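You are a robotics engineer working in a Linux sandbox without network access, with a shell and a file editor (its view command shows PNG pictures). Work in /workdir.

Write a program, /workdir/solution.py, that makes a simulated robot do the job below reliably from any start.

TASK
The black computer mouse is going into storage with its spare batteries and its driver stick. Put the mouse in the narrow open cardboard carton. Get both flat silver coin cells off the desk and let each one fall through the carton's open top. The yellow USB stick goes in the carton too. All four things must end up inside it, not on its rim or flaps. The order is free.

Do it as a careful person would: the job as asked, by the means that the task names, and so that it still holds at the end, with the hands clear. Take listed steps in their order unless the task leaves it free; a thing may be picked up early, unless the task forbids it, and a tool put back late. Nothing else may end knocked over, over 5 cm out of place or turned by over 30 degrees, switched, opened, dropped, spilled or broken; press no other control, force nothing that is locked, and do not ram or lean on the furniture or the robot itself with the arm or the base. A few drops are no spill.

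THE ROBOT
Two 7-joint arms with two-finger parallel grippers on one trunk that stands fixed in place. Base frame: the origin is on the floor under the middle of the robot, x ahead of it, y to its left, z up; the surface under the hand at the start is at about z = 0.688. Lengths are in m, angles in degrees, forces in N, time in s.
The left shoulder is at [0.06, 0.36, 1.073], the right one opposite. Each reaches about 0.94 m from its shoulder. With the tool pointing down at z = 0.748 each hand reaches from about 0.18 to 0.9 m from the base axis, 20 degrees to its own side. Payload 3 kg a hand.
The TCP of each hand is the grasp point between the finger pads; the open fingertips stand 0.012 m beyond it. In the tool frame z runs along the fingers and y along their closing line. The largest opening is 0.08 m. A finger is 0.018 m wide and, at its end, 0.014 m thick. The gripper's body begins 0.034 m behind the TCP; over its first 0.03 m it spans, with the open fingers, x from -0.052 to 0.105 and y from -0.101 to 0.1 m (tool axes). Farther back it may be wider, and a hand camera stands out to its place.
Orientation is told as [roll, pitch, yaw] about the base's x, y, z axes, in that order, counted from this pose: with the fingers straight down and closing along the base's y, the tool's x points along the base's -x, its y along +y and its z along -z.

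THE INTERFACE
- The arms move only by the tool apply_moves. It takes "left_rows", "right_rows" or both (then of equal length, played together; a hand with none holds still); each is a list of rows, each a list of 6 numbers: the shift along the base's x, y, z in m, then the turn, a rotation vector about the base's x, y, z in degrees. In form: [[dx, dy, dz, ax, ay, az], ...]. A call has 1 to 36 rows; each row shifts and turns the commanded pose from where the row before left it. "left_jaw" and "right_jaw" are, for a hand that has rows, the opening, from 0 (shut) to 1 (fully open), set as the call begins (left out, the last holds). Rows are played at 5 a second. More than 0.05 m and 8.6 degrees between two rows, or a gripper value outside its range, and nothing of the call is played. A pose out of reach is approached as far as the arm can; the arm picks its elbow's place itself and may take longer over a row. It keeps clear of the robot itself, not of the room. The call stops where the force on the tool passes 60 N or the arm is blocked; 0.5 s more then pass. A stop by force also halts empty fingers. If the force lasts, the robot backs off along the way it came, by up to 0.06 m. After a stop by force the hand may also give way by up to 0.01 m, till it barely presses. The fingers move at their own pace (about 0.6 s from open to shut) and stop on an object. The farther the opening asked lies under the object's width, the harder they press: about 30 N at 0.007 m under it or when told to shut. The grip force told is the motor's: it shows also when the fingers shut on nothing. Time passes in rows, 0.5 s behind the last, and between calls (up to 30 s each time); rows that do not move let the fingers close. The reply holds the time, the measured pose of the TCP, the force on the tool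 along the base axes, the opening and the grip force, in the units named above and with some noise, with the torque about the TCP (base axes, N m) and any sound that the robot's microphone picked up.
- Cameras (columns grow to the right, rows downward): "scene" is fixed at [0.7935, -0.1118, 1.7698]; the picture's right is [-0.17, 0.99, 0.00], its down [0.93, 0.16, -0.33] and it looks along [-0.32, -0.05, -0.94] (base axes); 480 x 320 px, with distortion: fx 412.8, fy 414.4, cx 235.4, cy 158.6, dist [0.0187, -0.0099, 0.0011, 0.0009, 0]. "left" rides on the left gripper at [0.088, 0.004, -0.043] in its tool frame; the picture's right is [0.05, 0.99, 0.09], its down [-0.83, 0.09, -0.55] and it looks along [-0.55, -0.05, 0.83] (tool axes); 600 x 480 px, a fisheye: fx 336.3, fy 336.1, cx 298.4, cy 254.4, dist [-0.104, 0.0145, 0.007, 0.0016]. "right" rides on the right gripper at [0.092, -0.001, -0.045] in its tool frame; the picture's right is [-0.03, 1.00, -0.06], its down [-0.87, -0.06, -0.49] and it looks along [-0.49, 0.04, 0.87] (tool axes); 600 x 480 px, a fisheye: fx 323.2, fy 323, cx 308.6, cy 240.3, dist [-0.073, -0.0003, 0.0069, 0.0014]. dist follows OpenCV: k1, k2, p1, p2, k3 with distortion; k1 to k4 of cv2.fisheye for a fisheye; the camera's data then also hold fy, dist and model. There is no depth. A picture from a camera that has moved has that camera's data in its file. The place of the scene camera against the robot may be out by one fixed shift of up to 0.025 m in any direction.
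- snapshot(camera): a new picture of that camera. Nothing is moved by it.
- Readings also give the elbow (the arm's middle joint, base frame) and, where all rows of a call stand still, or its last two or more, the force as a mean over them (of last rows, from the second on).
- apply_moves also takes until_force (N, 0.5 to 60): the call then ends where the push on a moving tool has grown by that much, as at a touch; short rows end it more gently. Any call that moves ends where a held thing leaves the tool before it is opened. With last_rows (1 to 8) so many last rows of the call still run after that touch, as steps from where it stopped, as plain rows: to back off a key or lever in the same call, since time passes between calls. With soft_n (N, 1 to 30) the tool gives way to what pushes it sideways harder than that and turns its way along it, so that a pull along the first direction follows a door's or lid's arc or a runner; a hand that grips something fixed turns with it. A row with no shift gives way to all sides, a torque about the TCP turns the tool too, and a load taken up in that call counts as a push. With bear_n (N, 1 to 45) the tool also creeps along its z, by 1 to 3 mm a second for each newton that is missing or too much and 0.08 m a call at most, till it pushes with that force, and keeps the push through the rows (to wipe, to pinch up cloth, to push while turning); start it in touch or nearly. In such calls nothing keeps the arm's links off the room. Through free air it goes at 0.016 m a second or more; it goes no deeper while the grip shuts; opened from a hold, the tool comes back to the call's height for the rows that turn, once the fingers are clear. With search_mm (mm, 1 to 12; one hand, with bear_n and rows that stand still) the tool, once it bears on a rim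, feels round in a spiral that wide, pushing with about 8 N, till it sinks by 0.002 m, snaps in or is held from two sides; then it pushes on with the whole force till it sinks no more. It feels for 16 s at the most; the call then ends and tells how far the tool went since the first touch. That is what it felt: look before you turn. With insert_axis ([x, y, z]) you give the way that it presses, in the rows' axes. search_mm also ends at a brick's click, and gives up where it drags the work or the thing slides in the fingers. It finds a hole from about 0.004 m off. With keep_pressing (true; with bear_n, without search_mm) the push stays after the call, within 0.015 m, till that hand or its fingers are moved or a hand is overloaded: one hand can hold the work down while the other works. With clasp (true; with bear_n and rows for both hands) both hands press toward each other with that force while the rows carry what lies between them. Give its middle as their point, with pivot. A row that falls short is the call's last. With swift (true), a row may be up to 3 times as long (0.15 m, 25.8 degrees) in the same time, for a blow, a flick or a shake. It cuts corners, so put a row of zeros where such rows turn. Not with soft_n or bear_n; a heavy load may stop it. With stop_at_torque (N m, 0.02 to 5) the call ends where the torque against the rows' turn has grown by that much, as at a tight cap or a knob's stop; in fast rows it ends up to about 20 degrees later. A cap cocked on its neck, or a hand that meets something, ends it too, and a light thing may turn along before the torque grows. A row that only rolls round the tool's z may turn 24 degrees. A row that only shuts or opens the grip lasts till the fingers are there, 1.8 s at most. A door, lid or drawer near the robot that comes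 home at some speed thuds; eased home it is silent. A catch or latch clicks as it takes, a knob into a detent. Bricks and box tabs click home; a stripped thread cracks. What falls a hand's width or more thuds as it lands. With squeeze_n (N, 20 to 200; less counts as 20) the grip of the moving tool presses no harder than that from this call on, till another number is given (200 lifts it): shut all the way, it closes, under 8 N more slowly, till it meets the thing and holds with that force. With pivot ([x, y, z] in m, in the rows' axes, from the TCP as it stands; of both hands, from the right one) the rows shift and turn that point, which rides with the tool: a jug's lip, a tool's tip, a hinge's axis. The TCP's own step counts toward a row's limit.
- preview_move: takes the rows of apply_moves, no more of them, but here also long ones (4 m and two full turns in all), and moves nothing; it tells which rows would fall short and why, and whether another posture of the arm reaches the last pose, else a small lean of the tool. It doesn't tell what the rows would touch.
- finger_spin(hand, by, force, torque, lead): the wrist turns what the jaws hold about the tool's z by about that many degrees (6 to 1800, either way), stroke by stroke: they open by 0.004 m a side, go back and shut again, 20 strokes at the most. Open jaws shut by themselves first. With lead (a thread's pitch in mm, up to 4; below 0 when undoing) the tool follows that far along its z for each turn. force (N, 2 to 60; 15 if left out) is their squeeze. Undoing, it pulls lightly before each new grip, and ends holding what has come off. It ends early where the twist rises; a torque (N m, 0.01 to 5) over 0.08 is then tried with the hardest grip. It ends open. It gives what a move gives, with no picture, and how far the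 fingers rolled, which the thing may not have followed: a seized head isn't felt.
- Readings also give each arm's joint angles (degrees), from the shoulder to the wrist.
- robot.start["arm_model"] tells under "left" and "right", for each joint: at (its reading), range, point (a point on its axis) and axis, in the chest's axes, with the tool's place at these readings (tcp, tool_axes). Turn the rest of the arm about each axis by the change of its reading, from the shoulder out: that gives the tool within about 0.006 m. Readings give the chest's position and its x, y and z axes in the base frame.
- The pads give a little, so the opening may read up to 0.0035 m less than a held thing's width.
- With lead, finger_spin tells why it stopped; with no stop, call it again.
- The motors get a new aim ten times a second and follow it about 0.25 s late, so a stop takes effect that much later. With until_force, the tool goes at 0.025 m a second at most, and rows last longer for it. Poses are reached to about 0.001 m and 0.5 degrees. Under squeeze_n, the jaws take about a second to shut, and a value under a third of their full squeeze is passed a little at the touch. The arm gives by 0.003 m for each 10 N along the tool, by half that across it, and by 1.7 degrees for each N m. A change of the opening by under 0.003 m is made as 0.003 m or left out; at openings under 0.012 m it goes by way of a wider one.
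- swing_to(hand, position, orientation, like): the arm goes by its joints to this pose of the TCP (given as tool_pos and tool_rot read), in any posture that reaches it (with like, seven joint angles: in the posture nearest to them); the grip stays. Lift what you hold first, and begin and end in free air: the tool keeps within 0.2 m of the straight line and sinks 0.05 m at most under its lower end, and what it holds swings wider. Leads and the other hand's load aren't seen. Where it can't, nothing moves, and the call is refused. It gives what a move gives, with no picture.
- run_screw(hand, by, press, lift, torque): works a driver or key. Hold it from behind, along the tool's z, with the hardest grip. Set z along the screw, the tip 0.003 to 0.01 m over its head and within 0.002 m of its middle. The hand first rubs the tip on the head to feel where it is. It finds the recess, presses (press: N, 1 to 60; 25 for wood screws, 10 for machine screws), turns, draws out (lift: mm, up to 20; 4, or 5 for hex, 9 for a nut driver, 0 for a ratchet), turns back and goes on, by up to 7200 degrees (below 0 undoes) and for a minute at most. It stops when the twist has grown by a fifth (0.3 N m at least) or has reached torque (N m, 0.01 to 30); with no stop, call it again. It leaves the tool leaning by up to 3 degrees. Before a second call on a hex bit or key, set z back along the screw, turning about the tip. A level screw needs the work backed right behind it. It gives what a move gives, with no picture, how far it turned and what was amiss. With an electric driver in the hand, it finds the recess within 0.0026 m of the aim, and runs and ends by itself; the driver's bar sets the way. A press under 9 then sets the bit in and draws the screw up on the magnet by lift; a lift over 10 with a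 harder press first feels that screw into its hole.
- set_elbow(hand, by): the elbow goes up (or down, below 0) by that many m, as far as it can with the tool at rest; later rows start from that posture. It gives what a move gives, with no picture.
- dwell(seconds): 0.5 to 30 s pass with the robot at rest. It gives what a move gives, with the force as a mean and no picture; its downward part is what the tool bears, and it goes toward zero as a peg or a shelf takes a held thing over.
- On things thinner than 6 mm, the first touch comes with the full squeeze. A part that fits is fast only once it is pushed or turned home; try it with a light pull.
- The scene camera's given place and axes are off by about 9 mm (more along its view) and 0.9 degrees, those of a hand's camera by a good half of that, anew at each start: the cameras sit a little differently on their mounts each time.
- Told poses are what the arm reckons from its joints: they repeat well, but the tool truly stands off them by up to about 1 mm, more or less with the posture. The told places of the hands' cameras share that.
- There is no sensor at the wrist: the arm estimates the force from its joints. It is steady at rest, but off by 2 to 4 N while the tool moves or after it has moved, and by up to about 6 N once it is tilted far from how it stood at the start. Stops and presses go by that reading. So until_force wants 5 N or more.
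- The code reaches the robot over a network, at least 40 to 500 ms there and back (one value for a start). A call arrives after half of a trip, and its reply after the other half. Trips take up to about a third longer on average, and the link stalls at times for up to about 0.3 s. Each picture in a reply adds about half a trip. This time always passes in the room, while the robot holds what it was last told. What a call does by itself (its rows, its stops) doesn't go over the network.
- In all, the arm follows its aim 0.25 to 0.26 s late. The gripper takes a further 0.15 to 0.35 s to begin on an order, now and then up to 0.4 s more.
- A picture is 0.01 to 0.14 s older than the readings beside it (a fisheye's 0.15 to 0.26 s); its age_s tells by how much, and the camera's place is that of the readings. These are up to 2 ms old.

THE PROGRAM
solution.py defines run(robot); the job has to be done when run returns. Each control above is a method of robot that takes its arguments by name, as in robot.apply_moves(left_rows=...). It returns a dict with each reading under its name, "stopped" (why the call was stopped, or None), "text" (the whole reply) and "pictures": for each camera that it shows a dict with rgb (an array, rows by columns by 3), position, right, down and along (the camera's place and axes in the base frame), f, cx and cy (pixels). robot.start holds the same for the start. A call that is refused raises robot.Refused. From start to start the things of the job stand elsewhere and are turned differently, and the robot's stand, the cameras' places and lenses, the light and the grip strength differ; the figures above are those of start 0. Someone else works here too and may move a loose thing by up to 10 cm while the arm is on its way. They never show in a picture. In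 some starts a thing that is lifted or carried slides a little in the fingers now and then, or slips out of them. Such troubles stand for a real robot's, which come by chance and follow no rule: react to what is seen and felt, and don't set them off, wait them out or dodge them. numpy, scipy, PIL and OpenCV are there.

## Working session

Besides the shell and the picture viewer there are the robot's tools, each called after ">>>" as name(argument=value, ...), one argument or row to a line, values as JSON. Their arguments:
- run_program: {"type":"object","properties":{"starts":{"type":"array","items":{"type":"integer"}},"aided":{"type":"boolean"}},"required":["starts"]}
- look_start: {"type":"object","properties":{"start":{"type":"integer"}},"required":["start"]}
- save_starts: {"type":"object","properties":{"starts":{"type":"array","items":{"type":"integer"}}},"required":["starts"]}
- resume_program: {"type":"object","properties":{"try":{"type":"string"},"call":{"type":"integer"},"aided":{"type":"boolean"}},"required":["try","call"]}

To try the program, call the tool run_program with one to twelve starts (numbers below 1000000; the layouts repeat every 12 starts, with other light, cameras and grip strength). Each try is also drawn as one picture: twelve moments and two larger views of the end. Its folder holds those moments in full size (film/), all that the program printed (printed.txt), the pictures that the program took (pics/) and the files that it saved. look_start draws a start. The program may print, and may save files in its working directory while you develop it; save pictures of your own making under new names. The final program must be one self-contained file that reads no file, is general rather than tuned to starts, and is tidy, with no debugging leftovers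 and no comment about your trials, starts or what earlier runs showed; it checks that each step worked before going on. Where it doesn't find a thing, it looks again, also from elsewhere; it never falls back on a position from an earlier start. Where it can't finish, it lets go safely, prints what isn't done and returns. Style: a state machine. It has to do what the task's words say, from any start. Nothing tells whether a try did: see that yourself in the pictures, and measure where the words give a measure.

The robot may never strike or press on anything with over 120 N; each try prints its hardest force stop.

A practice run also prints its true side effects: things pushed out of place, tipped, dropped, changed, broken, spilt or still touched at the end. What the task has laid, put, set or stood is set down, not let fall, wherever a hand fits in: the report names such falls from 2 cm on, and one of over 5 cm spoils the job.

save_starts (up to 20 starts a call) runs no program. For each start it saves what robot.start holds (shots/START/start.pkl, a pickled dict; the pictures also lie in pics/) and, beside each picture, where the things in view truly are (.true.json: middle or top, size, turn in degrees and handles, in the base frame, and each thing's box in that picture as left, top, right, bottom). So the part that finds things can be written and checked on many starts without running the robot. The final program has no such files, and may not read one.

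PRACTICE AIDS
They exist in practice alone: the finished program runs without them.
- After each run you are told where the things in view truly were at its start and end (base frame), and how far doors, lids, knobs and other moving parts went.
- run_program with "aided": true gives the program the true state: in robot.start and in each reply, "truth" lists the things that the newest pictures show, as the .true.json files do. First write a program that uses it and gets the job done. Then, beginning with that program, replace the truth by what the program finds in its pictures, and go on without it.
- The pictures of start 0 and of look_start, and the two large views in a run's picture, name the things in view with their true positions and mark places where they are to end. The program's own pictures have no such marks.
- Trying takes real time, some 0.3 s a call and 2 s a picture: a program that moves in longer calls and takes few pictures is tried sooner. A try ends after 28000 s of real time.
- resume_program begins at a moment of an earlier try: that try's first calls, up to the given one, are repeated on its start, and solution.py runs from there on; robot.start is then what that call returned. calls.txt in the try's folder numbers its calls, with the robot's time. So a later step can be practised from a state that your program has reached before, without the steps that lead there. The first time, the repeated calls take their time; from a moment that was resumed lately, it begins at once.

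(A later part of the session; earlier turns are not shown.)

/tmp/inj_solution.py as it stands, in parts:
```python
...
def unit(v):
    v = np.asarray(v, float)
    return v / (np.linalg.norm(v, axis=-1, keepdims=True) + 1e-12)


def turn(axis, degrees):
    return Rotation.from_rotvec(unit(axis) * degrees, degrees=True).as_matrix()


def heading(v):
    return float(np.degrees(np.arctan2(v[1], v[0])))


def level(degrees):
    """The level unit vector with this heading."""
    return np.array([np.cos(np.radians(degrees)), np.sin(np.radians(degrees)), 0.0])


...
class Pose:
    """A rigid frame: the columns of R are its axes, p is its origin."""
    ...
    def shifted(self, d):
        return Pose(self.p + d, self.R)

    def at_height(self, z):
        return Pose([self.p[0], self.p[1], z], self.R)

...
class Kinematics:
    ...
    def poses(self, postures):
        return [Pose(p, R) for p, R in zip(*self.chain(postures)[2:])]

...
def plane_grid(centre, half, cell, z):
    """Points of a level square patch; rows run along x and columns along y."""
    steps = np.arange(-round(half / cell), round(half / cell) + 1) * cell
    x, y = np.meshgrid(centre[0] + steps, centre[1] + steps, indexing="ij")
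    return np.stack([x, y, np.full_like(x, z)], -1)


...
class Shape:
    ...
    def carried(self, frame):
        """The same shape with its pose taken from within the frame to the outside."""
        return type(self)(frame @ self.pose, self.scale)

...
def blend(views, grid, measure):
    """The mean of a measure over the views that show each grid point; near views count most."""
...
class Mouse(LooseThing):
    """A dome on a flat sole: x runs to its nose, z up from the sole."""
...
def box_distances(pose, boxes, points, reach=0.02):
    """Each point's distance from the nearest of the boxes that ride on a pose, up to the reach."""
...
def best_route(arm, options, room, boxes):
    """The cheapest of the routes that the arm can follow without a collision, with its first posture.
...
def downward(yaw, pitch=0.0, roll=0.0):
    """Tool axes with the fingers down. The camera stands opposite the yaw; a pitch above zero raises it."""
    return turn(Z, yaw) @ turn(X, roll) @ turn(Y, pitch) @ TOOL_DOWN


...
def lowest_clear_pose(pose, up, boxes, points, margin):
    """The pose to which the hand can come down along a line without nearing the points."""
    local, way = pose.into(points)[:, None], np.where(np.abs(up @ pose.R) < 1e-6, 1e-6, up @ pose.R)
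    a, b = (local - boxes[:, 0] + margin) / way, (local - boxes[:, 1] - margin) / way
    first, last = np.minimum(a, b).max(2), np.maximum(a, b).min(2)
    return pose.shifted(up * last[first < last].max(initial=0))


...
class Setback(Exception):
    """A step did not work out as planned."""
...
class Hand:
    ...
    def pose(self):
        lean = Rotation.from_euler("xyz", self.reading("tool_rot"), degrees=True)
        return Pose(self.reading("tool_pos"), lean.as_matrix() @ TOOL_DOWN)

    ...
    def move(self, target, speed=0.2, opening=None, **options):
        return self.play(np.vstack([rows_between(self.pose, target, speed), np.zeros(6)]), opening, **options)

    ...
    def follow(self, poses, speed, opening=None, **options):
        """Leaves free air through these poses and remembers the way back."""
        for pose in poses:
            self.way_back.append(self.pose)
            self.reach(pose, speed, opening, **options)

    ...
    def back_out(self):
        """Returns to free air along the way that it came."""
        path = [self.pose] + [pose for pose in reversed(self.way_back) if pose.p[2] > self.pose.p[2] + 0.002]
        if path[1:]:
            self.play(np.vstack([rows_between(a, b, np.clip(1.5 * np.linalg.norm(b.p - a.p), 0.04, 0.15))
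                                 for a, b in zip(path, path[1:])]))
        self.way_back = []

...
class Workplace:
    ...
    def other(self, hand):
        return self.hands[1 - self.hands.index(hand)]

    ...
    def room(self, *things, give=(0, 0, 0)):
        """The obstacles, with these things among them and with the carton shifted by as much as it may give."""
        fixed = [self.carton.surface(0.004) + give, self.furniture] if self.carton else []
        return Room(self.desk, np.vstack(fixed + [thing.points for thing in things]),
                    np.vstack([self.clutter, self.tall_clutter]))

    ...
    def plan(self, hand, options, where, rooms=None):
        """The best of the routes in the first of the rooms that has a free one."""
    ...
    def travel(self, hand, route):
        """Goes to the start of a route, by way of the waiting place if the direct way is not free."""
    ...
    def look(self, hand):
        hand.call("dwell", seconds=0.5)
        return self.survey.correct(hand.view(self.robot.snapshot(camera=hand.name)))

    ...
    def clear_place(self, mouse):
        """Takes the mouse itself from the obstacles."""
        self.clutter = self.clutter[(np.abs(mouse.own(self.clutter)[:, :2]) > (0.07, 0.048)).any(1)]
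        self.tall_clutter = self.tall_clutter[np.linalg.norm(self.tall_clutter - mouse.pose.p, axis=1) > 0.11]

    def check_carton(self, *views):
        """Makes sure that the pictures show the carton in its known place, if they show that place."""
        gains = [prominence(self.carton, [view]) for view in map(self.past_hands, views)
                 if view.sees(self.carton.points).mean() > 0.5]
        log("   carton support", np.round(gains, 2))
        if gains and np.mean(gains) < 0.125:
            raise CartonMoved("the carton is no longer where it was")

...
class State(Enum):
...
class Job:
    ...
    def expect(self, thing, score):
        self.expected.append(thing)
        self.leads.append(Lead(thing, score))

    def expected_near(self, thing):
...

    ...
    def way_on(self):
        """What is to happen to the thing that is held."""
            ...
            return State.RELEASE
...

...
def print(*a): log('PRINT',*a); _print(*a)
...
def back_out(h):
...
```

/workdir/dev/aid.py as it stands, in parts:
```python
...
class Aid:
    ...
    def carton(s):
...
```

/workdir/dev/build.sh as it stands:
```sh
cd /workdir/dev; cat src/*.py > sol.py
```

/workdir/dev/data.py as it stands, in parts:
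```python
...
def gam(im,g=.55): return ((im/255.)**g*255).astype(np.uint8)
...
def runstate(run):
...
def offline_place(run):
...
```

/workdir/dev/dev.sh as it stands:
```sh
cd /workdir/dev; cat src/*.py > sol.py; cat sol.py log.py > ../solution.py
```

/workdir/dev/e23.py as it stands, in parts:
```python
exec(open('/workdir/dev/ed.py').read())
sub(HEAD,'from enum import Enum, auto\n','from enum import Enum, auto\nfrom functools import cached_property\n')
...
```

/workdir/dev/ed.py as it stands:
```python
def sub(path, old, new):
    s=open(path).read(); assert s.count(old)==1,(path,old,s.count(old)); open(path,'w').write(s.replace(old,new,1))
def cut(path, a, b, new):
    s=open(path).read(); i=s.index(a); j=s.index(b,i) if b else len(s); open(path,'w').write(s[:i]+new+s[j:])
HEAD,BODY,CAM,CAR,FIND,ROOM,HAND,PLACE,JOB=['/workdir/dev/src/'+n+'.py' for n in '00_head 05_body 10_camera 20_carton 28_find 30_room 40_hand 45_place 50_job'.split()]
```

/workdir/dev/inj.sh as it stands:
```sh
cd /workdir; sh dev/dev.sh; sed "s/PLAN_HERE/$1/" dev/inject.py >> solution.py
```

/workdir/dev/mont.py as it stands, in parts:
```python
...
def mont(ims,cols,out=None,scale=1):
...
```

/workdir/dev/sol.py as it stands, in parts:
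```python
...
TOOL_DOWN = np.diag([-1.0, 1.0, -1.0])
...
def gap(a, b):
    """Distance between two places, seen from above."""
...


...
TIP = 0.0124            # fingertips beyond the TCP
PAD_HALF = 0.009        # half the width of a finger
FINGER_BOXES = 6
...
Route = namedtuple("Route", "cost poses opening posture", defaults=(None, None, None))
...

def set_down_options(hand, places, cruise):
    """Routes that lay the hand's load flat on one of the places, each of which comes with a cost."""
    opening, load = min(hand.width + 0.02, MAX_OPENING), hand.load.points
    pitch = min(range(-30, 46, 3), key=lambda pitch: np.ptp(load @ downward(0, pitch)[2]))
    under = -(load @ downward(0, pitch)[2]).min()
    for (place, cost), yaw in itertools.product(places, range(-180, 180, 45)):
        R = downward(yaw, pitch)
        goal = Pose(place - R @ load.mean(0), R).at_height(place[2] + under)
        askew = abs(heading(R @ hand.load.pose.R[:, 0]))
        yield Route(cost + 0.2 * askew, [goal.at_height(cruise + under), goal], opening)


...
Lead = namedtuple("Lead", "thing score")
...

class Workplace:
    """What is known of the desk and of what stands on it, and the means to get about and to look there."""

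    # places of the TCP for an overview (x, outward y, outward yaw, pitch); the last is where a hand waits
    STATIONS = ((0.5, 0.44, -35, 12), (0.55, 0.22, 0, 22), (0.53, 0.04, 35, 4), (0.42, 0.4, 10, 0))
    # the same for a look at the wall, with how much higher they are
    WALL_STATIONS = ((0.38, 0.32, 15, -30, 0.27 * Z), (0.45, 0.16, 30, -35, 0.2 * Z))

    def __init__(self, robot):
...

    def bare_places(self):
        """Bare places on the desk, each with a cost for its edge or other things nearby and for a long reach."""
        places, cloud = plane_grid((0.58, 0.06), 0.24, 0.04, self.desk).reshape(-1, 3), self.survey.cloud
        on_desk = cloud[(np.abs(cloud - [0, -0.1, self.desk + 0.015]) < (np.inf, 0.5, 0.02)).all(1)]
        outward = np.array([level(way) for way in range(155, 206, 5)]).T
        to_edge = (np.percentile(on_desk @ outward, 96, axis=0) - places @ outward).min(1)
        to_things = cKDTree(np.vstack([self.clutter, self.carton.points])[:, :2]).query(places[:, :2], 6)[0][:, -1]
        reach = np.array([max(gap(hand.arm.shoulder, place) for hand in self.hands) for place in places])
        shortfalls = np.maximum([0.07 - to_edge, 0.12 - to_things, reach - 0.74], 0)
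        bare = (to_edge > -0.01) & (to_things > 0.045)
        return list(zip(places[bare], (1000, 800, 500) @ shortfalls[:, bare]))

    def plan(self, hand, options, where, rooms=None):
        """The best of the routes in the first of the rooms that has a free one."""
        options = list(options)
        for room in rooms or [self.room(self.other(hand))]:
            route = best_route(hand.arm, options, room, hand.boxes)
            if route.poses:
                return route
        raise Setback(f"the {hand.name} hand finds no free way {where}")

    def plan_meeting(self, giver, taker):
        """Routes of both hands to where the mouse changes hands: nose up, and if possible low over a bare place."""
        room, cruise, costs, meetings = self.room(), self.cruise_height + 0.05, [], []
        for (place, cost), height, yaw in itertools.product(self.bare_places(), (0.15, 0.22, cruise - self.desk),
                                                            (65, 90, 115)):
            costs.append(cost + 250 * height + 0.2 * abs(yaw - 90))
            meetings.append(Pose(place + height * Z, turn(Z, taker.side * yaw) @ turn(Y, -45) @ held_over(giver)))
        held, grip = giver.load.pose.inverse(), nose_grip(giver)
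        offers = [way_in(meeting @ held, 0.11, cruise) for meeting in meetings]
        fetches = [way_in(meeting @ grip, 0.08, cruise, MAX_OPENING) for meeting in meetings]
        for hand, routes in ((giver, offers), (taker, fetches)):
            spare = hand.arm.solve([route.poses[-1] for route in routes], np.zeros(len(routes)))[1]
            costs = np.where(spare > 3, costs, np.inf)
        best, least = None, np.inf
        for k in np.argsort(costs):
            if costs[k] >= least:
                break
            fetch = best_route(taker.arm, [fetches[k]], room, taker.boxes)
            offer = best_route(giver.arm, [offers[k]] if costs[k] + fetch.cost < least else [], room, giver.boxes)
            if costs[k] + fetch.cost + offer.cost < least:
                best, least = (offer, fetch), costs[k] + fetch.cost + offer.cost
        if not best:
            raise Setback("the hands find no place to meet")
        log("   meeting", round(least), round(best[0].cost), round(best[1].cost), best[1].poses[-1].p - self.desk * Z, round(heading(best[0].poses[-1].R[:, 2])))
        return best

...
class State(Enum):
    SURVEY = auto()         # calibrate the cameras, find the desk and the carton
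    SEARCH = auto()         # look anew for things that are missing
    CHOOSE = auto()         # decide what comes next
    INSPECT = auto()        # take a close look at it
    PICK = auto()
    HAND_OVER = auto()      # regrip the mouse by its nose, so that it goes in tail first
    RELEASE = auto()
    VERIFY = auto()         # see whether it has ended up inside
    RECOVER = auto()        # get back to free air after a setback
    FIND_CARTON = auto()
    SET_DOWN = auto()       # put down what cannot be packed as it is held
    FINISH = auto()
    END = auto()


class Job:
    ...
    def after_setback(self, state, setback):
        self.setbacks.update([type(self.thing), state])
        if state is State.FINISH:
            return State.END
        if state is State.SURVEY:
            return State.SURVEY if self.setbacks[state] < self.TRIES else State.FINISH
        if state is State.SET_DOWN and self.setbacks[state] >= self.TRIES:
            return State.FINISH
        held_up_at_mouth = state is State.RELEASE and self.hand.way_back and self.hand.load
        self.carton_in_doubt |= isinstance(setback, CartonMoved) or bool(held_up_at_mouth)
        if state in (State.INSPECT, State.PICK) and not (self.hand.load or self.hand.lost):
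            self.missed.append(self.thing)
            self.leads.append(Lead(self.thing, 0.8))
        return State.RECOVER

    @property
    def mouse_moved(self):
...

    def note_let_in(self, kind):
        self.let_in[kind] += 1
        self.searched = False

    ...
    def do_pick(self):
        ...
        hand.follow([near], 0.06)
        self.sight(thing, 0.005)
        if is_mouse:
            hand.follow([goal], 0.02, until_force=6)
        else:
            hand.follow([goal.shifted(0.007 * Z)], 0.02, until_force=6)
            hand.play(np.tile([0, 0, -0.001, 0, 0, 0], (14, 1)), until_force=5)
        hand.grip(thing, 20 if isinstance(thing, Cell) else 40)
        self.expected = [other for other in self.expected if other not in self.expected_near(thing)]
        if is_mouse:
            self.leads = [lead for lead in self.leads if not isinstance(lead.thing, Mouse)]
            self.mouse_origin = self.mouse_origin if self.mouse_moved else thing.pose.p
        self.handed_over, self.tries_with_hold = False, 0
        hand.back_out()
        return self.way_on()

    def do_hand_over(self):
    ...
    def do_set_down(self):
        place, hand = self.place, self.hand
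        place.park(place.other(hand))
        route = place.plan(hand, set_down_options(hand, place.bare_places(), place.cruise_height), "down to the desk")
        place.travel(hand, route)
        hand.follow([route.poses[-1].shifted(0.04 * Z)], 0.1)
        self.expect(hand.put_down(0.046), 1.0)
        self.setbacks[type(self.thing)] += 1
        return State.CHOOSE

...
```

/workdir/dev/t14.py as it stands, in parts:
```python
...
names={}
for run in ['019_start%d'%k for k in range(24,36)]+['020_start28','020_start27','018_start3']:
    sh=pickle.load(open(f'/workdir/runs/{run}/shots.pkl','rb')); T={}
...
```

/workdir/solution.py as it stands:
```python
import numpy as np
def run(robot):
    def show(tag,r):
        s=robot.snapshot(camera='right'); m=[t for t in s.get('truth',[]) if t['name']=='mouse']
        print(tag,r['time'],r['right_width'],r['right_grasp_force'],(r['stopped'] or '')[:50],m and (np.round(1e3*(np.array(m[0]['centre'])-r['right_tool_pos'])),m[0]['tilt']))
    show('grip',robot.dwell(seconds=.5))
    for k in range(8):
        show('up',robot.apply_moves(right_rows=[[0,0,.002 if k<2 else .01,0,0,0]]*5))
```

```bash
cd /workdir && cp -r dev/src dev/src_v5 && cat > /tmp/e1.py <<'EOF'
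exec(open('/workdir/dev/ed.py').read())
cut(PLACE,'    def bare_places(self):','    def plan(self, hand','''    def margins(self, places):
        """How far the places lie from the desk's near edge, and from the things that stand or hang about."""
        cloud = self.survey.cloud
        on_desk = cloud[(np.abs(cloud - [0, -0.1, self.desk + 0.015]) < (np.inf, 0.5, 0.02)).all(1)]
        outward = np.array([level(way) for way in range(155, 206, 5)]).T
        to_edge = (np.percentile(on_desk @ outward, 96, axis=0) - places @ outward).min(-1)
        things = np.vstack([self.clutter, self.tall_clutter, self.carton.points])
        return to_edge, cKDTree(things[:, :2]).query(places[..., :2], 6)[0][..., -1]

    def bare_places(self, farthest):
        """Bare places that are at most so far from both shoulders, each with a cost for narrow margins and for reach."""
        places = plane_grid((0.58, 0.06), 0.24, 0.04, self.desk).reshape(-1, 3)
        to_edge, to_things = self.margins(places)
        reach = np.array([max(gap(hand.arm.shoulder, place) for hand in self.hands) for place in places])
        shortfalls = np.maximum([0.07 - to_edge, 0.12 - to_things, reach - 0.74], 0)
        bare = (to_edge > -0.01) & (to_things > 0.045) & (reach < farthest)
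        return list(zip(places[bare], (1000, 800, 500) @ shortfalls[:, bare]))

    def slides_from(self, place):
        """Shifts over the desk that lead to no narrower margins than a place has, each with a cost for where it ends."""
        shifts = np.linspace(0, 0.12, 7)[:, None, None] * np.array([level(way) for way in range(0, 360, 15)])
        to_edge, to_things = self.margins(place + shifts)
        free = (to_edge >= np.minimum(to_edge[0], 0.03)) & (to_things >= np.minimum(to_things[0], 0.05) - 0.005)
        free = np.logical_and.accumulate(free)
        costs = 1000 * np.maximum(0.07 - to_edge, 0) + 1500 * np.maximum(0.14 - to_things, 0)
        return list(zip(shifts[2::2][free[2::2]], costs[2::2][free[2::2]]))

''')
sub(PLACE,'itertools.product(self.bare_places(), (0.15','itertools.product(self.bare_places(0.95), (0.15')
sub(PLACE,'''        raise Setback(f"the {hand.name} hand finds no free way {where}")''','''        raise NoWay(f"the {hand.name} hand finds no free way {where}")''')
sub(PLACE,'''class Workplace:''','''class NoWay(Setback):
    """Whatever way the hand might take, something stands in it."""


class Workplace:''')
sub(ROOM,'''def set_down_options(''','''def nudge_options(mouse, hand, slides, cruise):
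    """Routes on which the fingers come down beside the mouse and push it by one of the shifts, which come with costs."""
    opening = 0.02
    boxes, tips = hand.boxes(opening), mouse.pose.p[2] + (0.005 if mouse.pose.R[2, 2] > 0 else -0.018)
    for (shift, cost), yaw, pitch in itertools.product(slides, range(0, 360, 45), (0, 20, -20, 35, -32)):
        R = downward(heading(shift) + yaw, pitch)
        within = Pose(mouse.pose.p, R).at_height(tips + np.abs(R[2]) @ [PAD_HALF, 0, TIP])
        start = lowest_clear_pose(within, -unit(shift), boxes[:FINGER_BOXES], mouse.points, 0.008)
        touch, middle = start.shifted(0.012 * unit(shift)), start @ Pose(-0.06 * Z)
        if min(box_distances(pose, boxes[FINGER_BOXES:], mouse.points).min() for pose in (start, touch)) > 0.003:
            one_finger = yaw % 180 > 0
            yield Route(cost + 100 * np.linalg.norm(shift) + abs(pitch) + 30 * one_finger,
                        [start.at_height(cruise), start.shifted(0.03 * Z), start, start.shifted(shift)], opening)


def set_down_options(''')
sub(ROOM,'''        touch, middle = start.shifted(0.012 * unit(shift)), start @ Pose(-0.06 * Z)
''','''        touch = start.shifted(0.012 * unit(shift))
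''')
sub(JOB,'''    PICK = auto()
''','''    PICK = auto()
    NUDGE = auto()          # slide the mouse to where the hand fits round it
''')
sub(JOB,'''            self.leads.append(Lead(self.thing, 0.8))
        return State.RECOVER
''','''            self.leads.append(Lead(self.thing, 0.8))
        hemmed_in = state is State.PICK and isinstance(setback, NoWay) and isinstance(self.thing, Mouse)
        return State.NUDGE if hemmed_in else State.RECOVER
''')
sub(JOB,'''        self.expected = [other for other in self.expected if other not in self.expected_near(thing)]
        if is_mouse:
            self.leads = [lead for lead in self.leads if not isinstance(lead.thing, Mouse)]
            self.mouse_origin = self.mouse_origin if self.mouse_moved else thing.pose.p
        self.handed_over, self.tries_with_hold = False, 0
        hand.back_out()
        return self.way_on()
''','''        self.note_taken(thing)
        self.handed_over, self.tries_with_hold = False, 0
        hand.back_out()
        return self.way_on()

    def do_nudge(self):
        place, hand, mouse = self.place, self.hand, self.thing
        options = nudge_options(mouse, hand, place.slides_from(mouse.pose.p), place.desk + 0.4)
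        route = place.plan(hand, options, "to push the mouse")
        near, start, end = route.poses[1:]
        place.travel(hand, route)
        place.check_carton(place.look(hand), place.look(place.other(hand)))
        hand.follow([near], 0.1, route.opening)
        hand.follow([start], 0.02, until_force=6)
        hand.move(end, 0.025, until_force=8)
        self.note_taken(mouse)
        self.expect(mouse.carried(Pose(0.85 * (hand.pose.p - start.p))), 1.0)
        hand.reach(start, 0.06)
        hand.back_out()
        return State.CHOOSE
''')
sub(JOB,'''    def note_let_in(self, kind):''','''    def note_taken(self, thing):
        self.expected = [other for other in self.expected if other not in self.expected_near(thing)]
        if isinstance(thing, Mouse):
            self.leads = [lead for lead in self.leads if not isinstance(lead.thing, Mouse)]
            self.mouse_origin = self.mouse_origin if self.mouse_moved else thing.pose.p

    def note_let_in(self, kind):''')
sub(JOB,'''        route = place.plan(hand, set_down_options(hand, place.bare_places(), place.cruise_height), "down to the desk")
''','''        options = set_down_options(hand, place.bare_places(0.78), place.cruise_height)
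        route = place.plan(hand, options, "down to the desk")
''')
EOF
python3 /tmp/e1.py && sh dev/build.sh && cat dev/t6.py && grep -n "track\|find (.mouse\|PRINT" runs/022_start7/log.txt | cut -c1-160 | tail -22; grep -n "TRUE M" runs/022_start7/log.txt | tail -2;  grep -n "TRUE M" runs/022_start28/log.txt | tail -2
```

```text
from data import *
from multiprocessing import Pool
cv2.setNumThreads(1)
def job(run):
    W,V=offline_place(run); L,R=W.hands; sc=W.carton.scale; out=[]
    sol.log=lambda *a:out.append(' '.join(map(str,a)))
    m=Mouse(Pose([.5,-.5,W.desk]),sc); R.load=m.carried(next(waist_options(m,1.2)).poses[-1].inverse()); R.readings['right_width']=.051*sc
    t=time.process_time(); o,f=W.plan_meeting(R,L); t=time.process_time()-t
    L.load=R.load; L.readings['left_width']=.051*sc; t2=time.process_time()
    sd=best_route(L.arm,set_down_options(L,W.bare_places(),W.cruise_height),W.room(),L.boxes); t2=time.process_time()-t2
    g=plane_grid((.62,.08),.35,.0025,W.desk); im=gam(np.clip(blend(W.survey.views,g,lambda x:x)*200,0,255)[:,:,::-1]).copy()
    px=lambda p:(int((p[1]-g[0,0,1])/.0025),int((p[0]-g[0,0,0])/.0025))
    for p,c in W.bare_places():
        if c<25: cv2.circle(im,px(p),1,(0,255,0),-1)
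    cv2.circle(im,px(o.poses[-1].out(R.load.pose.p)),8,(0,0,255),2)
    if sd.poses: cv2.circle(im,px(sd.poses[-1].out(L.load.pose.p)),5,(255,255,0),2)
    return f'{run[9:]} {out} {t:.1f}s setdown {sd.cost:.0f} {t2:.1f}s',im
with Pool(2) as p: R=p.map(job,sys.argv[1:])
print('\n'.join(r[0] for r in R)); mont([r[1] for r in R],6,'/tmp/a.png',.62)
311: 453.6 #281    > find ('mouse', [([0.5987, -0.6528], 7, 0.6), ([0.5988, -0.6534], 6, 0.58)]) 8.7s
322: 474.1 #291    track [ 0.5993 -0.6521  0.7771] 7.3 0.63 0.17
325: 477.6 #294    track [ 0.6005 -0.6518  0.7774] 7.1 0.63 0.2
331: 487.1 #297 PRINT pick: the mouse slipped out of the fingers
350: 516.3 #318    > find ('mouse', [([0.6301, -0.649], 6, 0.65)]) 3.4s
362: 533.8 #329    track [ 0.6304 -0.6489  0.7773] 6.7 0.61 0.15
365: 537.4 #332    track [ 0.6326 -0.6488  0.7771] 7.6 0.58 0.19
370: 548.3 #335 PRINT pick: the mouse slipped out of the fingers
390: 578.7 #357    > find ('mouse', [([0.5515, -0.6828], -161, 0.78)]) 5.7s
407: 609.2 #376    > find ('mouse', [([0.5504, -0.683], -161, 0.64)]) 3.7s
409: 609.2 #376 PRINT pick: the right hand finds no free way to the mouse
427: 638.5 #395    > find ('mouse', [([0.5506, -0.6828], -161, 0.64)]) 4.0s
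429: 638.5 #395 PRINT pick: the right hand finds no free way to the mouse
448: 668.9 #415    > find ('mouse', [([0.5505, -0.6829], -161, 0.63)]) 4.9s
450: 668.9 #415 PRINT pick: the right hand finds no free way to the mouse
468: 699.2 #434    > find ('mouse', [([0.5507, -0.6828], -161, 0.64)]) 3.4s
470: 699.2 #434 PRINT pick: the right hand finds no free way to the mouse
515: 777.1 #487    > find ('mouse', [([0.5514, -0.6826], -163, 0.79)]) 7.4s
534: 814.6 #508    > find ('mouse', [([0.5505, -0.6834], -162, 0.58), ([0.5542, -0.6824], -160, 0.52)]) 6.0s
536: 814.6 #508 PRINT pick: the right hand finds no free way to the mouse
581: 896.7 #561    > find ('mouse', [([0.5507, -0.6819], -161, 0.79)]) 8.1s
587: 910.2 #564 PRINT Not done: 1 mouse is not in the carton.
330: 487.1 #297    TRUE M [0.63, -0.649, 0.797] -83.0 0
369: 548.3 #335    TRUE M [0.556, -0.683, 0.793] -73.0 168
328: 457.6 #292    TRUE M [0.562, -0.567, 1.187] -83.0 2 ('right', array([24.,  0.,  4.]), array([25.,  0.,  6.]))
351: 496.8 #312    TRUE M [0.661, 0.151, 0.816] 3.0 0
```

```bash
cd /workdir/dev && cat > t17.py <<'EOF'
from data import *
cv2.setNumThreads(1)
ims=[]
for run,p,h,over in (('022_start7',(.5507,-.6828),-161,1),('022_start28',(.661,.151),93,0)):
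    W,V=offline_place(run); L,R=W.hands; sc=W.carton.scale
    rest=Mouse.RESTS[over][0]
    m=Mouse(Pose([*p,W.desk]+sc*rest.p,turn(Z,h)@rest.R),sc); W.clear_place(m)
    sl=W.slides_from(m.pose.p); print(run,'margins',W.margins(m.pose.p),len(sl),sorted([(round(c),round(heading(s)),round(np.linalg.norm(s),2)) for s,c in sl])[:6])
    g=plane_grid(m.pose.p,.25,.0015,W.desk); im=gam(np.clip(blend(W.survey.views,g,lambda x:x)*200,0,255)[:,:,::-1]).copy()
    px=lambda p:(int((p[1]-g[0,0,1])/.0015),int((p[0]-g[0,0,0])/.0015))
    for q in W.clutter: cv2.circle(im,px(q),1,(0,255,0),-1)
    for q in W.tall_clutter: cv2.circle(im,px(q),0,(255,0,int(min(255,1000*(q[2]-W.desk)))),-1)
    for q in m.points: cv2.circle(im,px(q),0,(255,255,255),-1)
    for hand in (R,L):
        t=time.process_time(); o=list(nudge_options(m,hand,sl,W.desk+.4)); t1=time.process_time()
        r=best_route(hand.arm,o,W.room(),hand.boxes); print(hand.name,len(o),r.cost,'%.1f %.1f'%(t1-t,time.process_time()-t1))
        if r.poses:
            print(r.poses[2].p-[0,0,W.desk],r.poses[3].p-r.poses[2].p,Rotation.from_matrix(r.poses[2].R@TOOL_DOWN).as_euler('xyz',degrees=True))
            cv2.arrowedLine(im,px(r.poses[2].p),px(r.poses[3].p),(0,0,255) if hand is R else (0,255,255),2)
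    ims.append(im)
mont(ims,2,'/tmp/a.png',1.3)
EOF
python3 t17.py
```

```text
022_start7 margins (np.float64(-0.07040411660934842), array(0.0512)) 32 [(97, 15, np.float64(0.08)), (105, 30, np.float64(0.08)), (105, 30, np.float64(0.12)), (110, 15, np.float64(0.12)), (116, 0, np.float64(0.08)), (119, 0, np.float64(0.12))]
right 1151 196.16556396729547 0.4 3.6
[ 0.4598 -0.6828  0.0355] [0.08 0.   0.  ] [  0. -32. -90.]
left 1189 inf 0.4 1.4
022_start28 margins (np.float64(0.05594138686278177), array(0.0611)) 26 [(20, -105, np.float64(0.08)), (24, -90, np.float64(0.08)), (32, -120, np.float64(0.08)), (39, -75, np.float64(0.08)), (42, -120, np.float64(0.12)), (44, -105, np.float64(0.12))]
right 838 113.0908898791317 0.3 0.4
[0.6331 0.2553 0.0203] [ 0.0207 -0.0773  0.    ] [  0. -32.  15.]
left 839 96.77852468205927 0.3 0.6
[0.6863 0.2456 0.0203] [-0.0207 -0.0773  0.    ] [ -0. -32. -15.]
```

View /tmp/a.png

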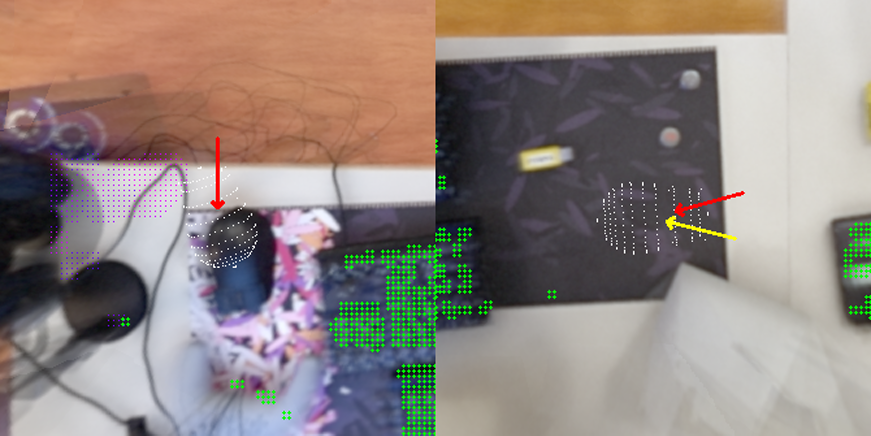

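```bash
cd /workdir && ls runs/022_start28; grep -h "INJECT" runs/022_start*/log.txt; grep -h "^PLAN" runs/022_start28/*.py
```

```text
calls.txt
film
film.png
log.txt
pics
printed.txt
shots.pkl
solution.py
state.pkl
  93.8 #45 INJECT carton [0.0673 0.0621 0.    ]
 168.6 #88 INJECT carton [ 0.0407 -0.0326  0.    ]
 612.1 #335 INJECT drop
  90.2 #45 INJECT carton [0.0181 0.0397 0.    ]
 149.8 #86 INJECT carton [0.0462 0.0457 0.    ]
 494.8 #311 INJECT drop
  93.8 #46 INJECT carton [0.0476 0.0703 0.    ]
 162.2 #91 INJECT carton [0.0479 0.0469 0.    ]
PLAN=['carton_pick','carton_release','taker','over']
```

```bash
cd /workdir && sh dev/inj.sh "['carton_pick','carton_release','taker','over']" && python3 -c "import ast;ast.parse(open('solution.py').read())"
```

```text
(no output)
```

>>> run_program(
  starts=[7,27,28],
  aided=true,
)

```text
start 7: the program ran to its end; ended at 1219 s after 733 calls; force stops 0; side effects: none; picture: runs/024_start7/film.png
truly, at the start (base frame, m): mouse middle [0.599, -0.653, 0.797], turned -82.0 degrees; open game pad carton middle [0.867, -0.008, 0.883], turned -14.0 degrees; old coin cell middle [0.608, 0.098, 0.778], turned -44.0 degrees; coin cell middle [0.632, -0.012, 0.778], turned 10.0 degrees; usb stick middle [0.646, -0.072, 0.781], turned 2.0 degrees; front keyboard left alt key middle [0.566, -0.262, 0.804], slid to -0.0 (shut 0.0, open 0.004); front keyboard space key middle [0.575, -0.335, 0.805], slid to -0.0 (shut 0.0, open 0.004); front keyboard system key middle [0.563, -0.237, 0.804], slid to -0.0 (shut 0.0, open 0.004); front keyboard c key middle [0.589, -0.291, 0.804], slid to -0.0 (shut 0.0, open 0.004); front keyboard x key middle [0.587, -0.271, 0.804], slid to -0.0 (shut 0.0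, open 0.004); front keyboard v key middle [0.592, -0.311, 0.804], slid to -0.0 (shut 0.0, open 0.004); front keyboard z key middle [0.584, -0.252, 0.804], slid to -0.0 (shut 0.0, open 0.004); front keyboard b key middle [0.594, -0.33, 0.804], slid to -0.0 (shut 0.0, open 0.004); front keyboard left control key middle [0.559, -0.213, 0.804], slid to -0.0 (shut 0.0, open 0.004); front keyboard n key middle [0.596, -0.35, 0.804], slid to -0.0 (shut 0.0, open 0.004); front keyboard left shift key middle [0.58, -0.22, 0.804], slid to -0.0 (shut 0.0, open 0.004)
truly, at the end (base frame, m): mouse middle [0.863, -0.009, 0.83], turned 162.0 degrees; open game pad carton middle [0.867, -0.014, 0.883], turned -16.0 degrees; old coin cell middle [0.923, -0.043, 0.78], turned -74.0 degrees; coin cell middle [1.055, 0.252, 0.775], turned -21.0 degrees; usb stick middle [0.893, -0.015, 0.783], turned -148.0 degrees
truly, parts that move: front keyboard left alt key slides from 0 (shut) to 4 (open) mm: -0 at the start, -0 to -0 on the way, -0 at the end; front keyboard space key slides from 0 (shut) to 4 (open) mm: -0 at the start, -0 to -0 on the way, -0 at the end; front keyboard system key slides from 0 (shut) to 4 (open) mm: -0 at the start, -0 to -0 on the way, -0 at the end; front keyboard c key slides from 0 (shut) to 4 (open) mm: -0 at the start, -0 to -0 on the way, -0 at the end; front keyboard x key slides from 0 (shut) to 4 (open) mm: -0 at the start, -0 to -0 on the way, -0 at the end; front keyboard v key slides from 0 (shut) to 4 (open) mm: -0 at the start, -0 to -0 on the way, -0 at the end; front keyboard z key slides from 0 (shut) to 4 (open) mm: -0 at the start, -0 to -0 on the way, -0 at the end; front keyboard b key slides from 0 (shut) to 4 (open) mm: -0 at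 the start, -0 to -0 on the way, -0 at the end
pick: the carton is no longer where it was
pick: the coin cell slipped out of the fingers
release: the coin cell slipped out of the fingers
pick: the carton is no longer where it was
pick: the coin cell slipped out of the fingers
release: the coin cell slipped out of the fingers
pick: the coin cell slipped out of the fingers
hand_over: the mouse slipped out of the fingers
hand_over: the mouse slipped out of the fingers

start 27: the program ran to its end; ended at 1136 s after 586 calls; force stops 0; side effects: none; picture: runs/024_start27/film.png
truly, at the start (base frame, m): mouse middle [0.519, -0.329, 0.805], turned -77.0 degrees; open game pad carton middle [0.69, 0.49, 0.892], turned 87.0 degrees; old coin cell middle [0.423, 0.28, 0.786], turned -80.0 degrees; coin cell middle [0.427, 0.21, 0.786], turned 10.0 degrees; usb stick middle [0.493, 0.266, 0.788], turned 123.0 degrees; front keyboard v key middle [0.48, 0.016, 0.812], slid to -0.0 (shut 0.0, open 0.004); front keyboard f key middle [0.498, 0.03, 0.812], slid to -0.0 (shut 0.0, open 0.004); front keyboard c key middle [0.476, 0.035, 0.812], slid to -0.0 (shut 0.0, open 0.004); front keyboard g key middle [0.502, 0.01, 0.812], slid to -0.0 (shut 0.0, open 0.004); front keyboard b key middle [0.485, -0.004, 0.812], slid to -0.0 (shut 0.0, open 0.004); front keyboard space key middle [0.466, -0.011, 0.812], slid to -0.0 (shut 0.0, open 0.004); front keyboard t key middle [0.521, 0.019, 0.812], slid to -0.0 (shut 0.0, open 0.004); front keyboard d key middle [0.494, 0.049, 0.812], slid to -0.0 (shut 0.0, open 0.004); front keyboard r key middle [0.516, 0.039, 0.812], slid to -0.0 (shut 0.0, open 0.004); front keyboard h key middle [0.506, -0.01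, 0.812], slid to -0.0 (shut 0.0, open 0.004); front keyboard x key middle [0.472, 0.055, 0.812], slid to -0.0 (shut 0.0, open 0.004)
truly, at the end (base frame, m): mouse middle [0.546, 0.219, 0.805], turned -91.0 degrees; open game pad carton middle [0.69, 0.49, 0.892], turned 87.0 degrees; coin cell middle [0.667, 0.483, 0.789], turned 174.0 degrees; usb stick middle [0.701, 0.487, 0.796], turned 7.0 degrees; microphone gain knob middle [0.455, -0.474, 1.024], turned to 0.0 degrees (shut 0.0, open 240.0); microphone middle [0.454, -0.469, 0.975], turned to -0.1 degrees (shut -20.0, open 30.0); microphone light button middle [0.424, -0.514, 0.972], slid to -0.0 (shut 0.0, open 0.002); microphone mute button middle [0.429, -0.53, 0.975], slid to -0.0 (shut 0.0, open 0.002); headphones middle [0.488, -0.553, 0.889], turned -100.0 degrees; microphone arm upper link middle [0.612, -0.663, 0.961], turned to 0.0 degrees (shut -5.0, open 70.0); coiled usb lead middle [0.611, -0.671, 0.928], turned -85.0 degrees
truly, parts that move: front keyboard v key slides from 0 (shut) to 4 (open) mm: -0 at the start, -0 to -0 on the way, -0 at the end; front keyboard f key slides from 0 (shut) to 4 (open) mm: -0 at the start, -0 to -0 on the way, -0 at the end; front keyboard c key slides from 0 (shut) to 4 (open) mm: -0 at the start, -0 to -0 on the way, -0 at the end; front keyboard g key slides from 0 (shut) to 4 (open) mm: -0 at the start, -0 to -0 on the way, -0 at the end; front keyboard b key slides from 0 (shut) to 4 (open) mm: -0 at the start, -0 to -0 on the way, -0 at the end; front keyboard space key slides from 0 (shut) to 4 (open) mm: -0 at the start, -0 to -0 on the way, -0 at the end; front keyboard t key slides from 0 (shut) to 4 (open) mm: -0 at the start, -0 to -0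 on the way, -0 at the end; front keyboard d key slides from 0 (shut) to 4 (open) mm: -0 at the start, -0 to -0 on the way, -0 at the end
pick: the carton is no longer where it was
release: the carton is no longer where it was
hand_over: the mouse slipped out of the fingers
pick: the right hand fell short of its aim (stopped in row 11 (right hand): the force on the tool changed by as much as was asked; the commanded pose now lies on the row's line, as far along as the tool got)
pick: the right hand fell short of its aim (stopped in row 11 (right hand): the force on the tool changed by as much as was asked; the commanded pose now lies on the row's line, as far along as the tool got)
pick: the right hand fell short of its aim (stopped in row 11 (right hand): the force on the tool changed by as much as was asked; the commanded pose now lies on the row's line, as far along as the tool got)
pick: the left hand fell short of its aim (stopped in row 11 (left hand): the force on the tool changed by as much as was asked; the commanded pose now lies on the row's line, as far along as the tool got)
Not done: 1 mouse is not in the carton.

start 28: the program ran to its end; ended at 1170 s after 709 calls; force stops 0; side effects: none; picture: runs/024_start28/film.png
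truly, at the start (base frame, m): mouse middle [0.564, -0.567, 0.816], turned -82.0 degrees; open game pad carton middle [0.779, 0.244, 0.906], turned 67.0 degrees; old coin cell middle [0.567, 0.17, 0.796], turned -98.0 degrees; coin cell middle [0.502, 0.194, 0.796], turned 144.0 degrees; usb stick middle [0.589, 0.028, 0.799], turned -171.0 degrees
truly, at the end (base frame, m): mouse middle [0.788, 0.218, 0.852], turned 66.0 degrees; open game pad carton middle [0.785, 0.25, 0.906], turned 67.0 degrees; old coin cell middle [0.791, 0.247, 0.799], turned 96.0 degrees; coin cell middle [0.813, 0.247, 0.799], turned -114.0 degrees; usb stick middle [0.775, 0.288, 0.802], turned 156.0 degrees; microphone gain knob middle [0.488, -0.711, 1.04], turned to 0.0 degrees (shut 0.0, open 240.0); microphone middle [0.487, -0.705, 0.99], turned to -0.0 degrees (shut -20.0, open 30.0)
truly, parts that move: microphone gain knob turns from 0 (shut) to 240 (open) degrees: 0 at the start, 0 to 0 on the way, 0 at the end; microphone turns from -20 (shut) to 30 (open) degrees: -0 at the start, -0 to -0 on the way, -0 at the end; microphone light button slides from 0 (shut) to 2 (open) mm: -0 at the start, -0 to -0 on the way, -0 at the end; microphone mute button slides from 0 (shut) to 2 (open) mm: -0 at the start, -0 to -0 on the way, -0 at the end; battery tester test button slides from 0 (shut) to 2 (open) mm: -0 at the start, -0 to -0 on the way, -0 at the end; rear keyboard left control key slides from 0 (shut) to 4 (open) mm: -0 at the start, -0 to -0 on the way, -0 at the end; front keyboard escape key slides from 0 (shut) to 4 (open) mm: -0 at the start, -0 to -0 on the way, -0 at the end; rear keyboard left shift key slides from 0 (shut) to 4 (open) mm: -0 at the start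, -0 to -0 on the way, -0 at the end
pick: the carton is no longer where it was
release: the coin cell slipped out of the fingers
pick: the carton is no longer where it was
pick: the USB stick is no longer where it was
hand_over: the mouse slipped out of the fingers
hand_over: the mouse slipped out of the fingers
pick: the carton is no longer where it was
```

```bash
cd /workdir; grep -n "PRINT\|TRUE C\|inside\|== do_search\|== do_nudge\|INJECT\|find (.coin" runs/024_start7/log.txt | sed -e "s/array//g" -e 's/  */ /g' | cut -c1-170 | head -60
```

```text
4: 0.0 #0 TRUE C [0.632, -0.012, 0.778] 10.0 0
37: 76.6 #37 > find ('coin cell', [([0.607, 0.098], 0, 0.91), ([0.63, -0.012], 0, 0.75)]) 2.1s
49: 96.1 #46 > find ('coin cell', [([0.608, 0.099], 0, 0.96), ([0.632, -0.011], 0, 0.9)]) 0.1s
50: 96.1 #46 INJECT carton [0.0476 0.0703 0. ]
57: 100.6 #51 PRINT pick: the carton is no longer where it was
81: 137.8 #73 > find ('coin cell', [([0.609, 0.099], 0, 0.97), ([0.632, -0.011], 0, 0.89)]) 0.1s
99: 165.6 #91 PRINT pick: the coin cell slipped out of the fingers
109: 174.9 #99 > find ('coin cell', [([0.6086, 0.0989], 0, 0.97), ([0.6326, -0.0101], 0, 0.91)]) 0.1s
127: 203.7 #117 INJECT carton [0.0479 0.0469 0. ]
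133: 210.6 #120 TRUE C [1.034, 0.249, 0.786] 124.0 95
134: 210.6 #120 PRINT release: the coin cell slipped out of the fingers
138: 212.9 #121 TRUE C [1.055, 0.252, 0.775] -21.0 180
144: 222.5 #127 inside 0 [0. 0. 0.253]
155: 235.4 #136 > find ('coin cell', [([0.6083, 0.0991], 0, 0.96)]) 0.1s
163: 242.6 #142 PRINT pick: the carton is no longer where it was
187: 279.2 #164 > find ('coin cell', [([0.6083, 0.0991], 0, 0.96)]) 0.1s
204: 304.7 #181 PRINT pick: the coin cell slipped out of the fingers
214: 314.6 #189 > find ('coin cell', [([0.6073, 0.0995], 0, 0.97)]) 0.1s
235: 343.4 #207 PRINT release: the coin cell slipped out of the fingers
244: 350.8 #214 > find ('coin cell', [([0.6722, 0.0767], 0, 0.97)]) 0.1s
262: 376.3 #231 PRINT pick: the coin cell slipped out of the fingers
273: 387.3 #240 > find ('coin cell', [([0.6766, 0.077], 0, 0.97)]) 0.1s
309: 439.5 #273 inside 1 [0. 1. 0.733]
320: 452.3 #282 > find ('coin cell', []) 0.1s
357: 501.1 #315 inside 1 [0.048 0.197 0.687]
364: 507.2 #321 > find ('coin cell', []) 0.1s
365: 507.2 #321 > find ('coin cell_faint', []) 0.0s
367: 507.2 #321 == do_search
410: 584.3 #375 > find ('coin cell', []) 2.3s
471: 690.6 #433 INJECT drop
475: 695.2 #435 PRINT hand_over: the mouse slipped out of the fingers
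499: 730.4 #459 == do_search
605: 934.6 #571 PRINT hand_over: the mouse slipped out of the fingers
629: 969.3 #595 == do_search
759:1212.1 #729 inside 1 [0.038 0.792 0.649]
```

```bash
cd /workdir && grep -n "PRINT\|TRUE M\|== do_s\|== do_nudge\|INJECT\|find (.mouse\|track\|plan\|stopped" runs/024_start27/log.txt | sed -e "s/array//g" -e 's/  */ /g' | cut -c1-150 | sed -n '/INJECT drop/,$p' | head -50
```

```text
294: 506.1 #268 INJECT drop
296: 508.3 #269 TRUE M [0.58, 0.349, 0.805] 2.0 0
298: 513.0 #270 PRINT hand_over: the mouse slipped out of the fingers
318: 545.1 #292 > find ('mouse', []) 8.0s
320: 545.1 #292 == do_search
357: 627.2 #340 > find ('mouse', []) 10.0s
375: 668.2 #360 > find ('mouse', []) 7.9s
376: 668.2 #360 > find ('mouse_faint', [([0.5801, 0.3487], 92, 0.51)]) 3.9s
378: 668.2 #360 > plan (20, '[0.579, 0.371, 0.81][0, -8, 92]', 0.08, [109, 28, -114, 111, 17, 80, 82]) 0.2s
388: 696.4 #371 track [0.581 0.3489 0.7839] 90.7 0.58 0.2
391: 700.9 #374 track [0.5804 0.3486 0.7839] 91.9 0.5 0.25
395: 713.1 #377 == do_set_down
396: 713.1 #377 > plan (60, '[0.568, 0.22, 0.811][0, -9, 0]', 0.08, [16, -8, 0, 129, -3, 51, 18]) 0.1s
401: 724.9 #381 apply l [0.5681, 0.2193, 0.8147] [0, -9, 0] w 0.0597 F [-1.2, 1.6, -0.4] stopped in row 12 (left hand): the force on the tool changed 
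403: 727.2 #382 TRUE M [0.546, 0.219, 0.805] -91.0 0 ('left', ([23., -0., 1.]), ([23., -0., 6.]))
426: 775.4 #407 > find ('mouse', []) 10.6s
427: 775.4 #407 > find ('mouse_faint', [([0.5482, 0.2181], -2, 0.52)]) 3.8s
429: 775.4 #407 > plan (3, '[0.571, 0.217, 0.81][0, 0, -2]', 0.08, [46, 37, 0, 48, 0, 95, 48]) 0.1s
438: 801.9 #417 track [0.5475 0.2184 0.7839] -0.5 0.59 0.28
441: 806.4 #420 track [0.5478 0.2192 0.7842] -2.7 0.58 0.28
442: 809.9 #421 apply r [0.5696, 0.2177, 0.8152] [0, 0, -2] w 0.0798 F [-1.8, 0.3, 1.9] stopped in row 11 (right hand): the force on the tool changed 
443: 809.9 #421 PRINT pick: the right hand fell short of its aim (stopped in row 11 (right hand): the force on the tool changed by as much as was aske
464: 848.5 #443 > find ('mouse', []) 9.7s
465: 848.5 #443 > find ('mouse_faint', [([0.5481, 0.2183], -2, 0.54)]) 4.0s
467: 848.5 #443 > plan (3, '[0.57, 0.218, 0.81][0, 0, -2]', 0.08, [46, 37, 0, 48, 0, 95, 48]) 0.1s
476: 874.4 #453 track [0.5472 0.2183 0.7839] -0.3 0.66 0.29
479: 878.8 #456 track [0.5473 0.2181 0.7839] -1.4 0.61 0.28
480: 882.4 #457 apply r [0.5699, 0.2177, 0.8152] [0, 0, -2] w 0.0798 F [-2.5, -0.5, 2.2] stopped in row 11 (right hand): the force on the tool changed
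481: 882.4 #457 PRINT pick: the right hand fell short of its aim (stopped in row 11 (right hand): the force on the tool changed by as much as was aske
502: 921.1 #479 > find ('mouse', []) 10.1s
503: 921.1 #479 > find ('mouse_faint', [([0.5482, 0.2181], -1, 0.53)]) 4.0s
505: 921.1 #479 > plan (4, '[0.571, 0.218, 0.81][0, 0, -1]', 0.08, [46, 37, 0, 48, 0, 95, 47]) 0.1s
514: 947.4 #489 track [0.5472 0.2186 0.784 ] -0.5 0.64 0.26
517: 951.9 #492 track [0.5468 0.2182 0.7839] -1.6 0.49 0.31
518: 955.4 #493 apply r [0.5702, 0.2179, 0.815] [0, 0, -1] w 0.0798 F [-2.2, -0.2, 0.3] stopped in row 11 (right hand): the force on the tool changed 
519: 955.4 #493 PRINT pick: the right hand fell short of its aim (stopped in row 11 (right hand): the force on the tool changed by as much as was aske
539: 996.3 #514 > find ('mouse', []) 10.7s
540: 996.3 #514 > find ('mouse_faint', [([0.547, 0.2191], -2, 0.57)]) 3.7s
542: 996.3 #514 > plan (0, '[0.569, 0.219, 0.81][0, 0, -2]', 0.08, [16, -6, 0, 109, 0, 77, 14]) 0.1s
551:1022.5 #524 track [0.5466 0.2197 0.7841] -1.7 0.64 0.22
554:1026.6 #527 track [0.5468 0.2197 0.784 ] -2.6 0.62 0.22
555:1030.0 #528 apply l [0.569, 0.219, 0.8157] [0, 0, -2] w 0.0798 F [0.6, 0.0, -1.0] stopped in row 11 (left hand): the force on the tool changed by 
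556:1030.0 #528 PRINT pick: the left hand fell short of its aim (stopped in row 11 (left hand): the force on the tool changed by as much as was asked;
560:1035.6 #529 == do_search
601:1115.9 #581 > find ('mouse', []) 11.1s
608:1136.0 #585 PRINT Not done: 1 mouse is not in the carton.
```

```bash
cd /workdir/dev && grep -n "snap" ../runs/024_start27/log.txt | awk '{n=substr($3,2)+0; if(n>=400&&n<=421)print}' | tr '\n' ';'; cat > /tmp/v.py <<'EOF'
import sys; sys.path.insert(0,'/workdir/dev')
from data import *
st,V=runstate('024_start27')
idx=[i for i,v in enumerate(V) if 395<=v.r['n']<=421]
print(idx,[V[i].r['n'] for i in idx])
g=plane_grid((.57,.22),.15,.0007,st['desk']); im=gam(np.clip(blend([V[i] for i in idx[:5]],g,lambda x:x)*200,0,255)[:,:,::-1]).copy()
px=lambda p:(int((p[1]-g[0,0,1])/.0007),int((p[0]-g[0,0,0])/.0007))
for q in st['clutter']: cv2.circle(im,px(q),1,(0,255,0),-1)
for s in(-1,1): cv2.rectangle(im,px((.561,.218+s*.04)),px((.579,.218+s*.055)),(0,0,255),1)
mont([im,gam(V[idx[-1]].rgb[:,:,::-1])],2,'/tmp/a.png',1)
EOF
python3 /tmp/v.py
```

```text
421: 766.7 #401   snap 100 right;423: 771.0 #404   snap 101 right;425: 775.4 #407   snap 102 right;431: 793.1 #410   snap 103 right;432: 794.8 #412   snap 104 left;435: 800.2 #415   snap 105 left;437: 801.9 #417   snap 106 right;440: 806.4 #420   snap 107 right;[99, 100, 101, 102, 103, 104, 105, 106, 107] [396, 401, 404, 407, 410, 412, 415, 417, 420]
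```

View /tmp/a.png

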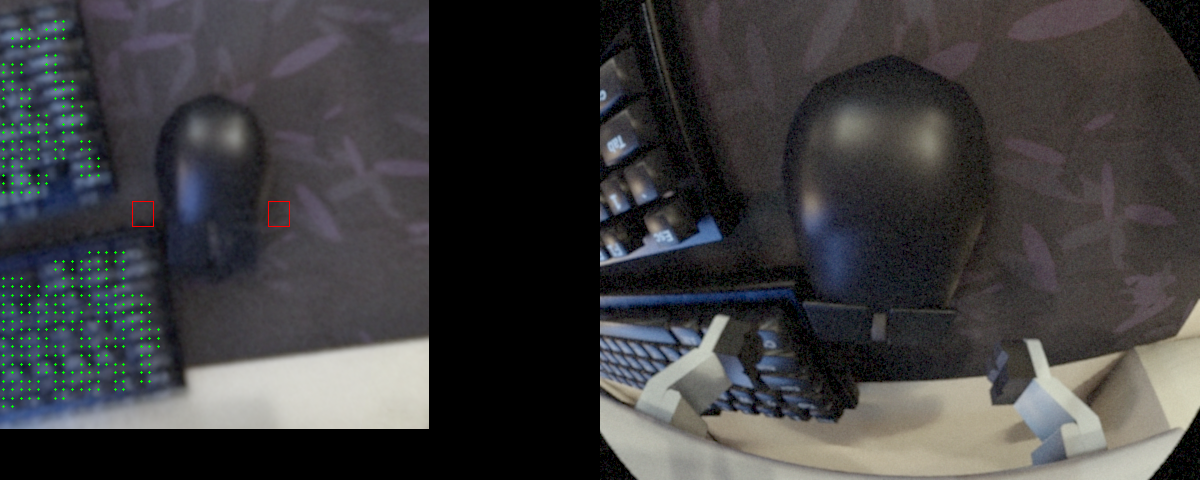

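```bash
cd /workdir/dev && cat > /tmp/v.py <<'EOF'
import sys; sys.path.insert(0,'/workdir/dev')
from data import *
from multiprocessing import Pool
cv2.setNumThreads(1)
def job(run):
    W,V=offline_place(run)
    g=plane_grid((.62,-.1),.7,.0025,W.desk)[160:-160]; im=gam(np.clip(blend(W.survey.views,g,lambda x:x)*200,0,255)[:,:,::-1]).copy()
    e,t=W.margins(g)
    im[np.abs(e)<.002]=(0,0,255); im[np.abs(t-.085)<.0015]=(0,255,0)
    reach=np.linalg.norm((g-W.hands[1].arm.shoulder)[...,:2],axis=2); im[np.abs(reach-.79)<.0015]=(255,255,0)
    px=lambda p:(int((p[1]-g[0,0,1])/.0025),int((p[0]-g[0,0,0])/.0025))
    for p,c in sorted(W.bare_places(.78),key=lambda x:x[1])[:3]: cv2.circle(im,px(p),3,(0,255,255),-1)
    cv2.putText(im,run[9:],(5,15),0,.5,(255,255,255))
    return im
with Pool(2) as p: R=p.map(job,['024_start27']+['019_start%d'%s for s in (24,25,26,28,29,30,31,32,33,34,35)])
mont(R,3,'/tmp/a.png',.85)
EOF
python3 /tmp/v.py
```

```text
(no output)
```

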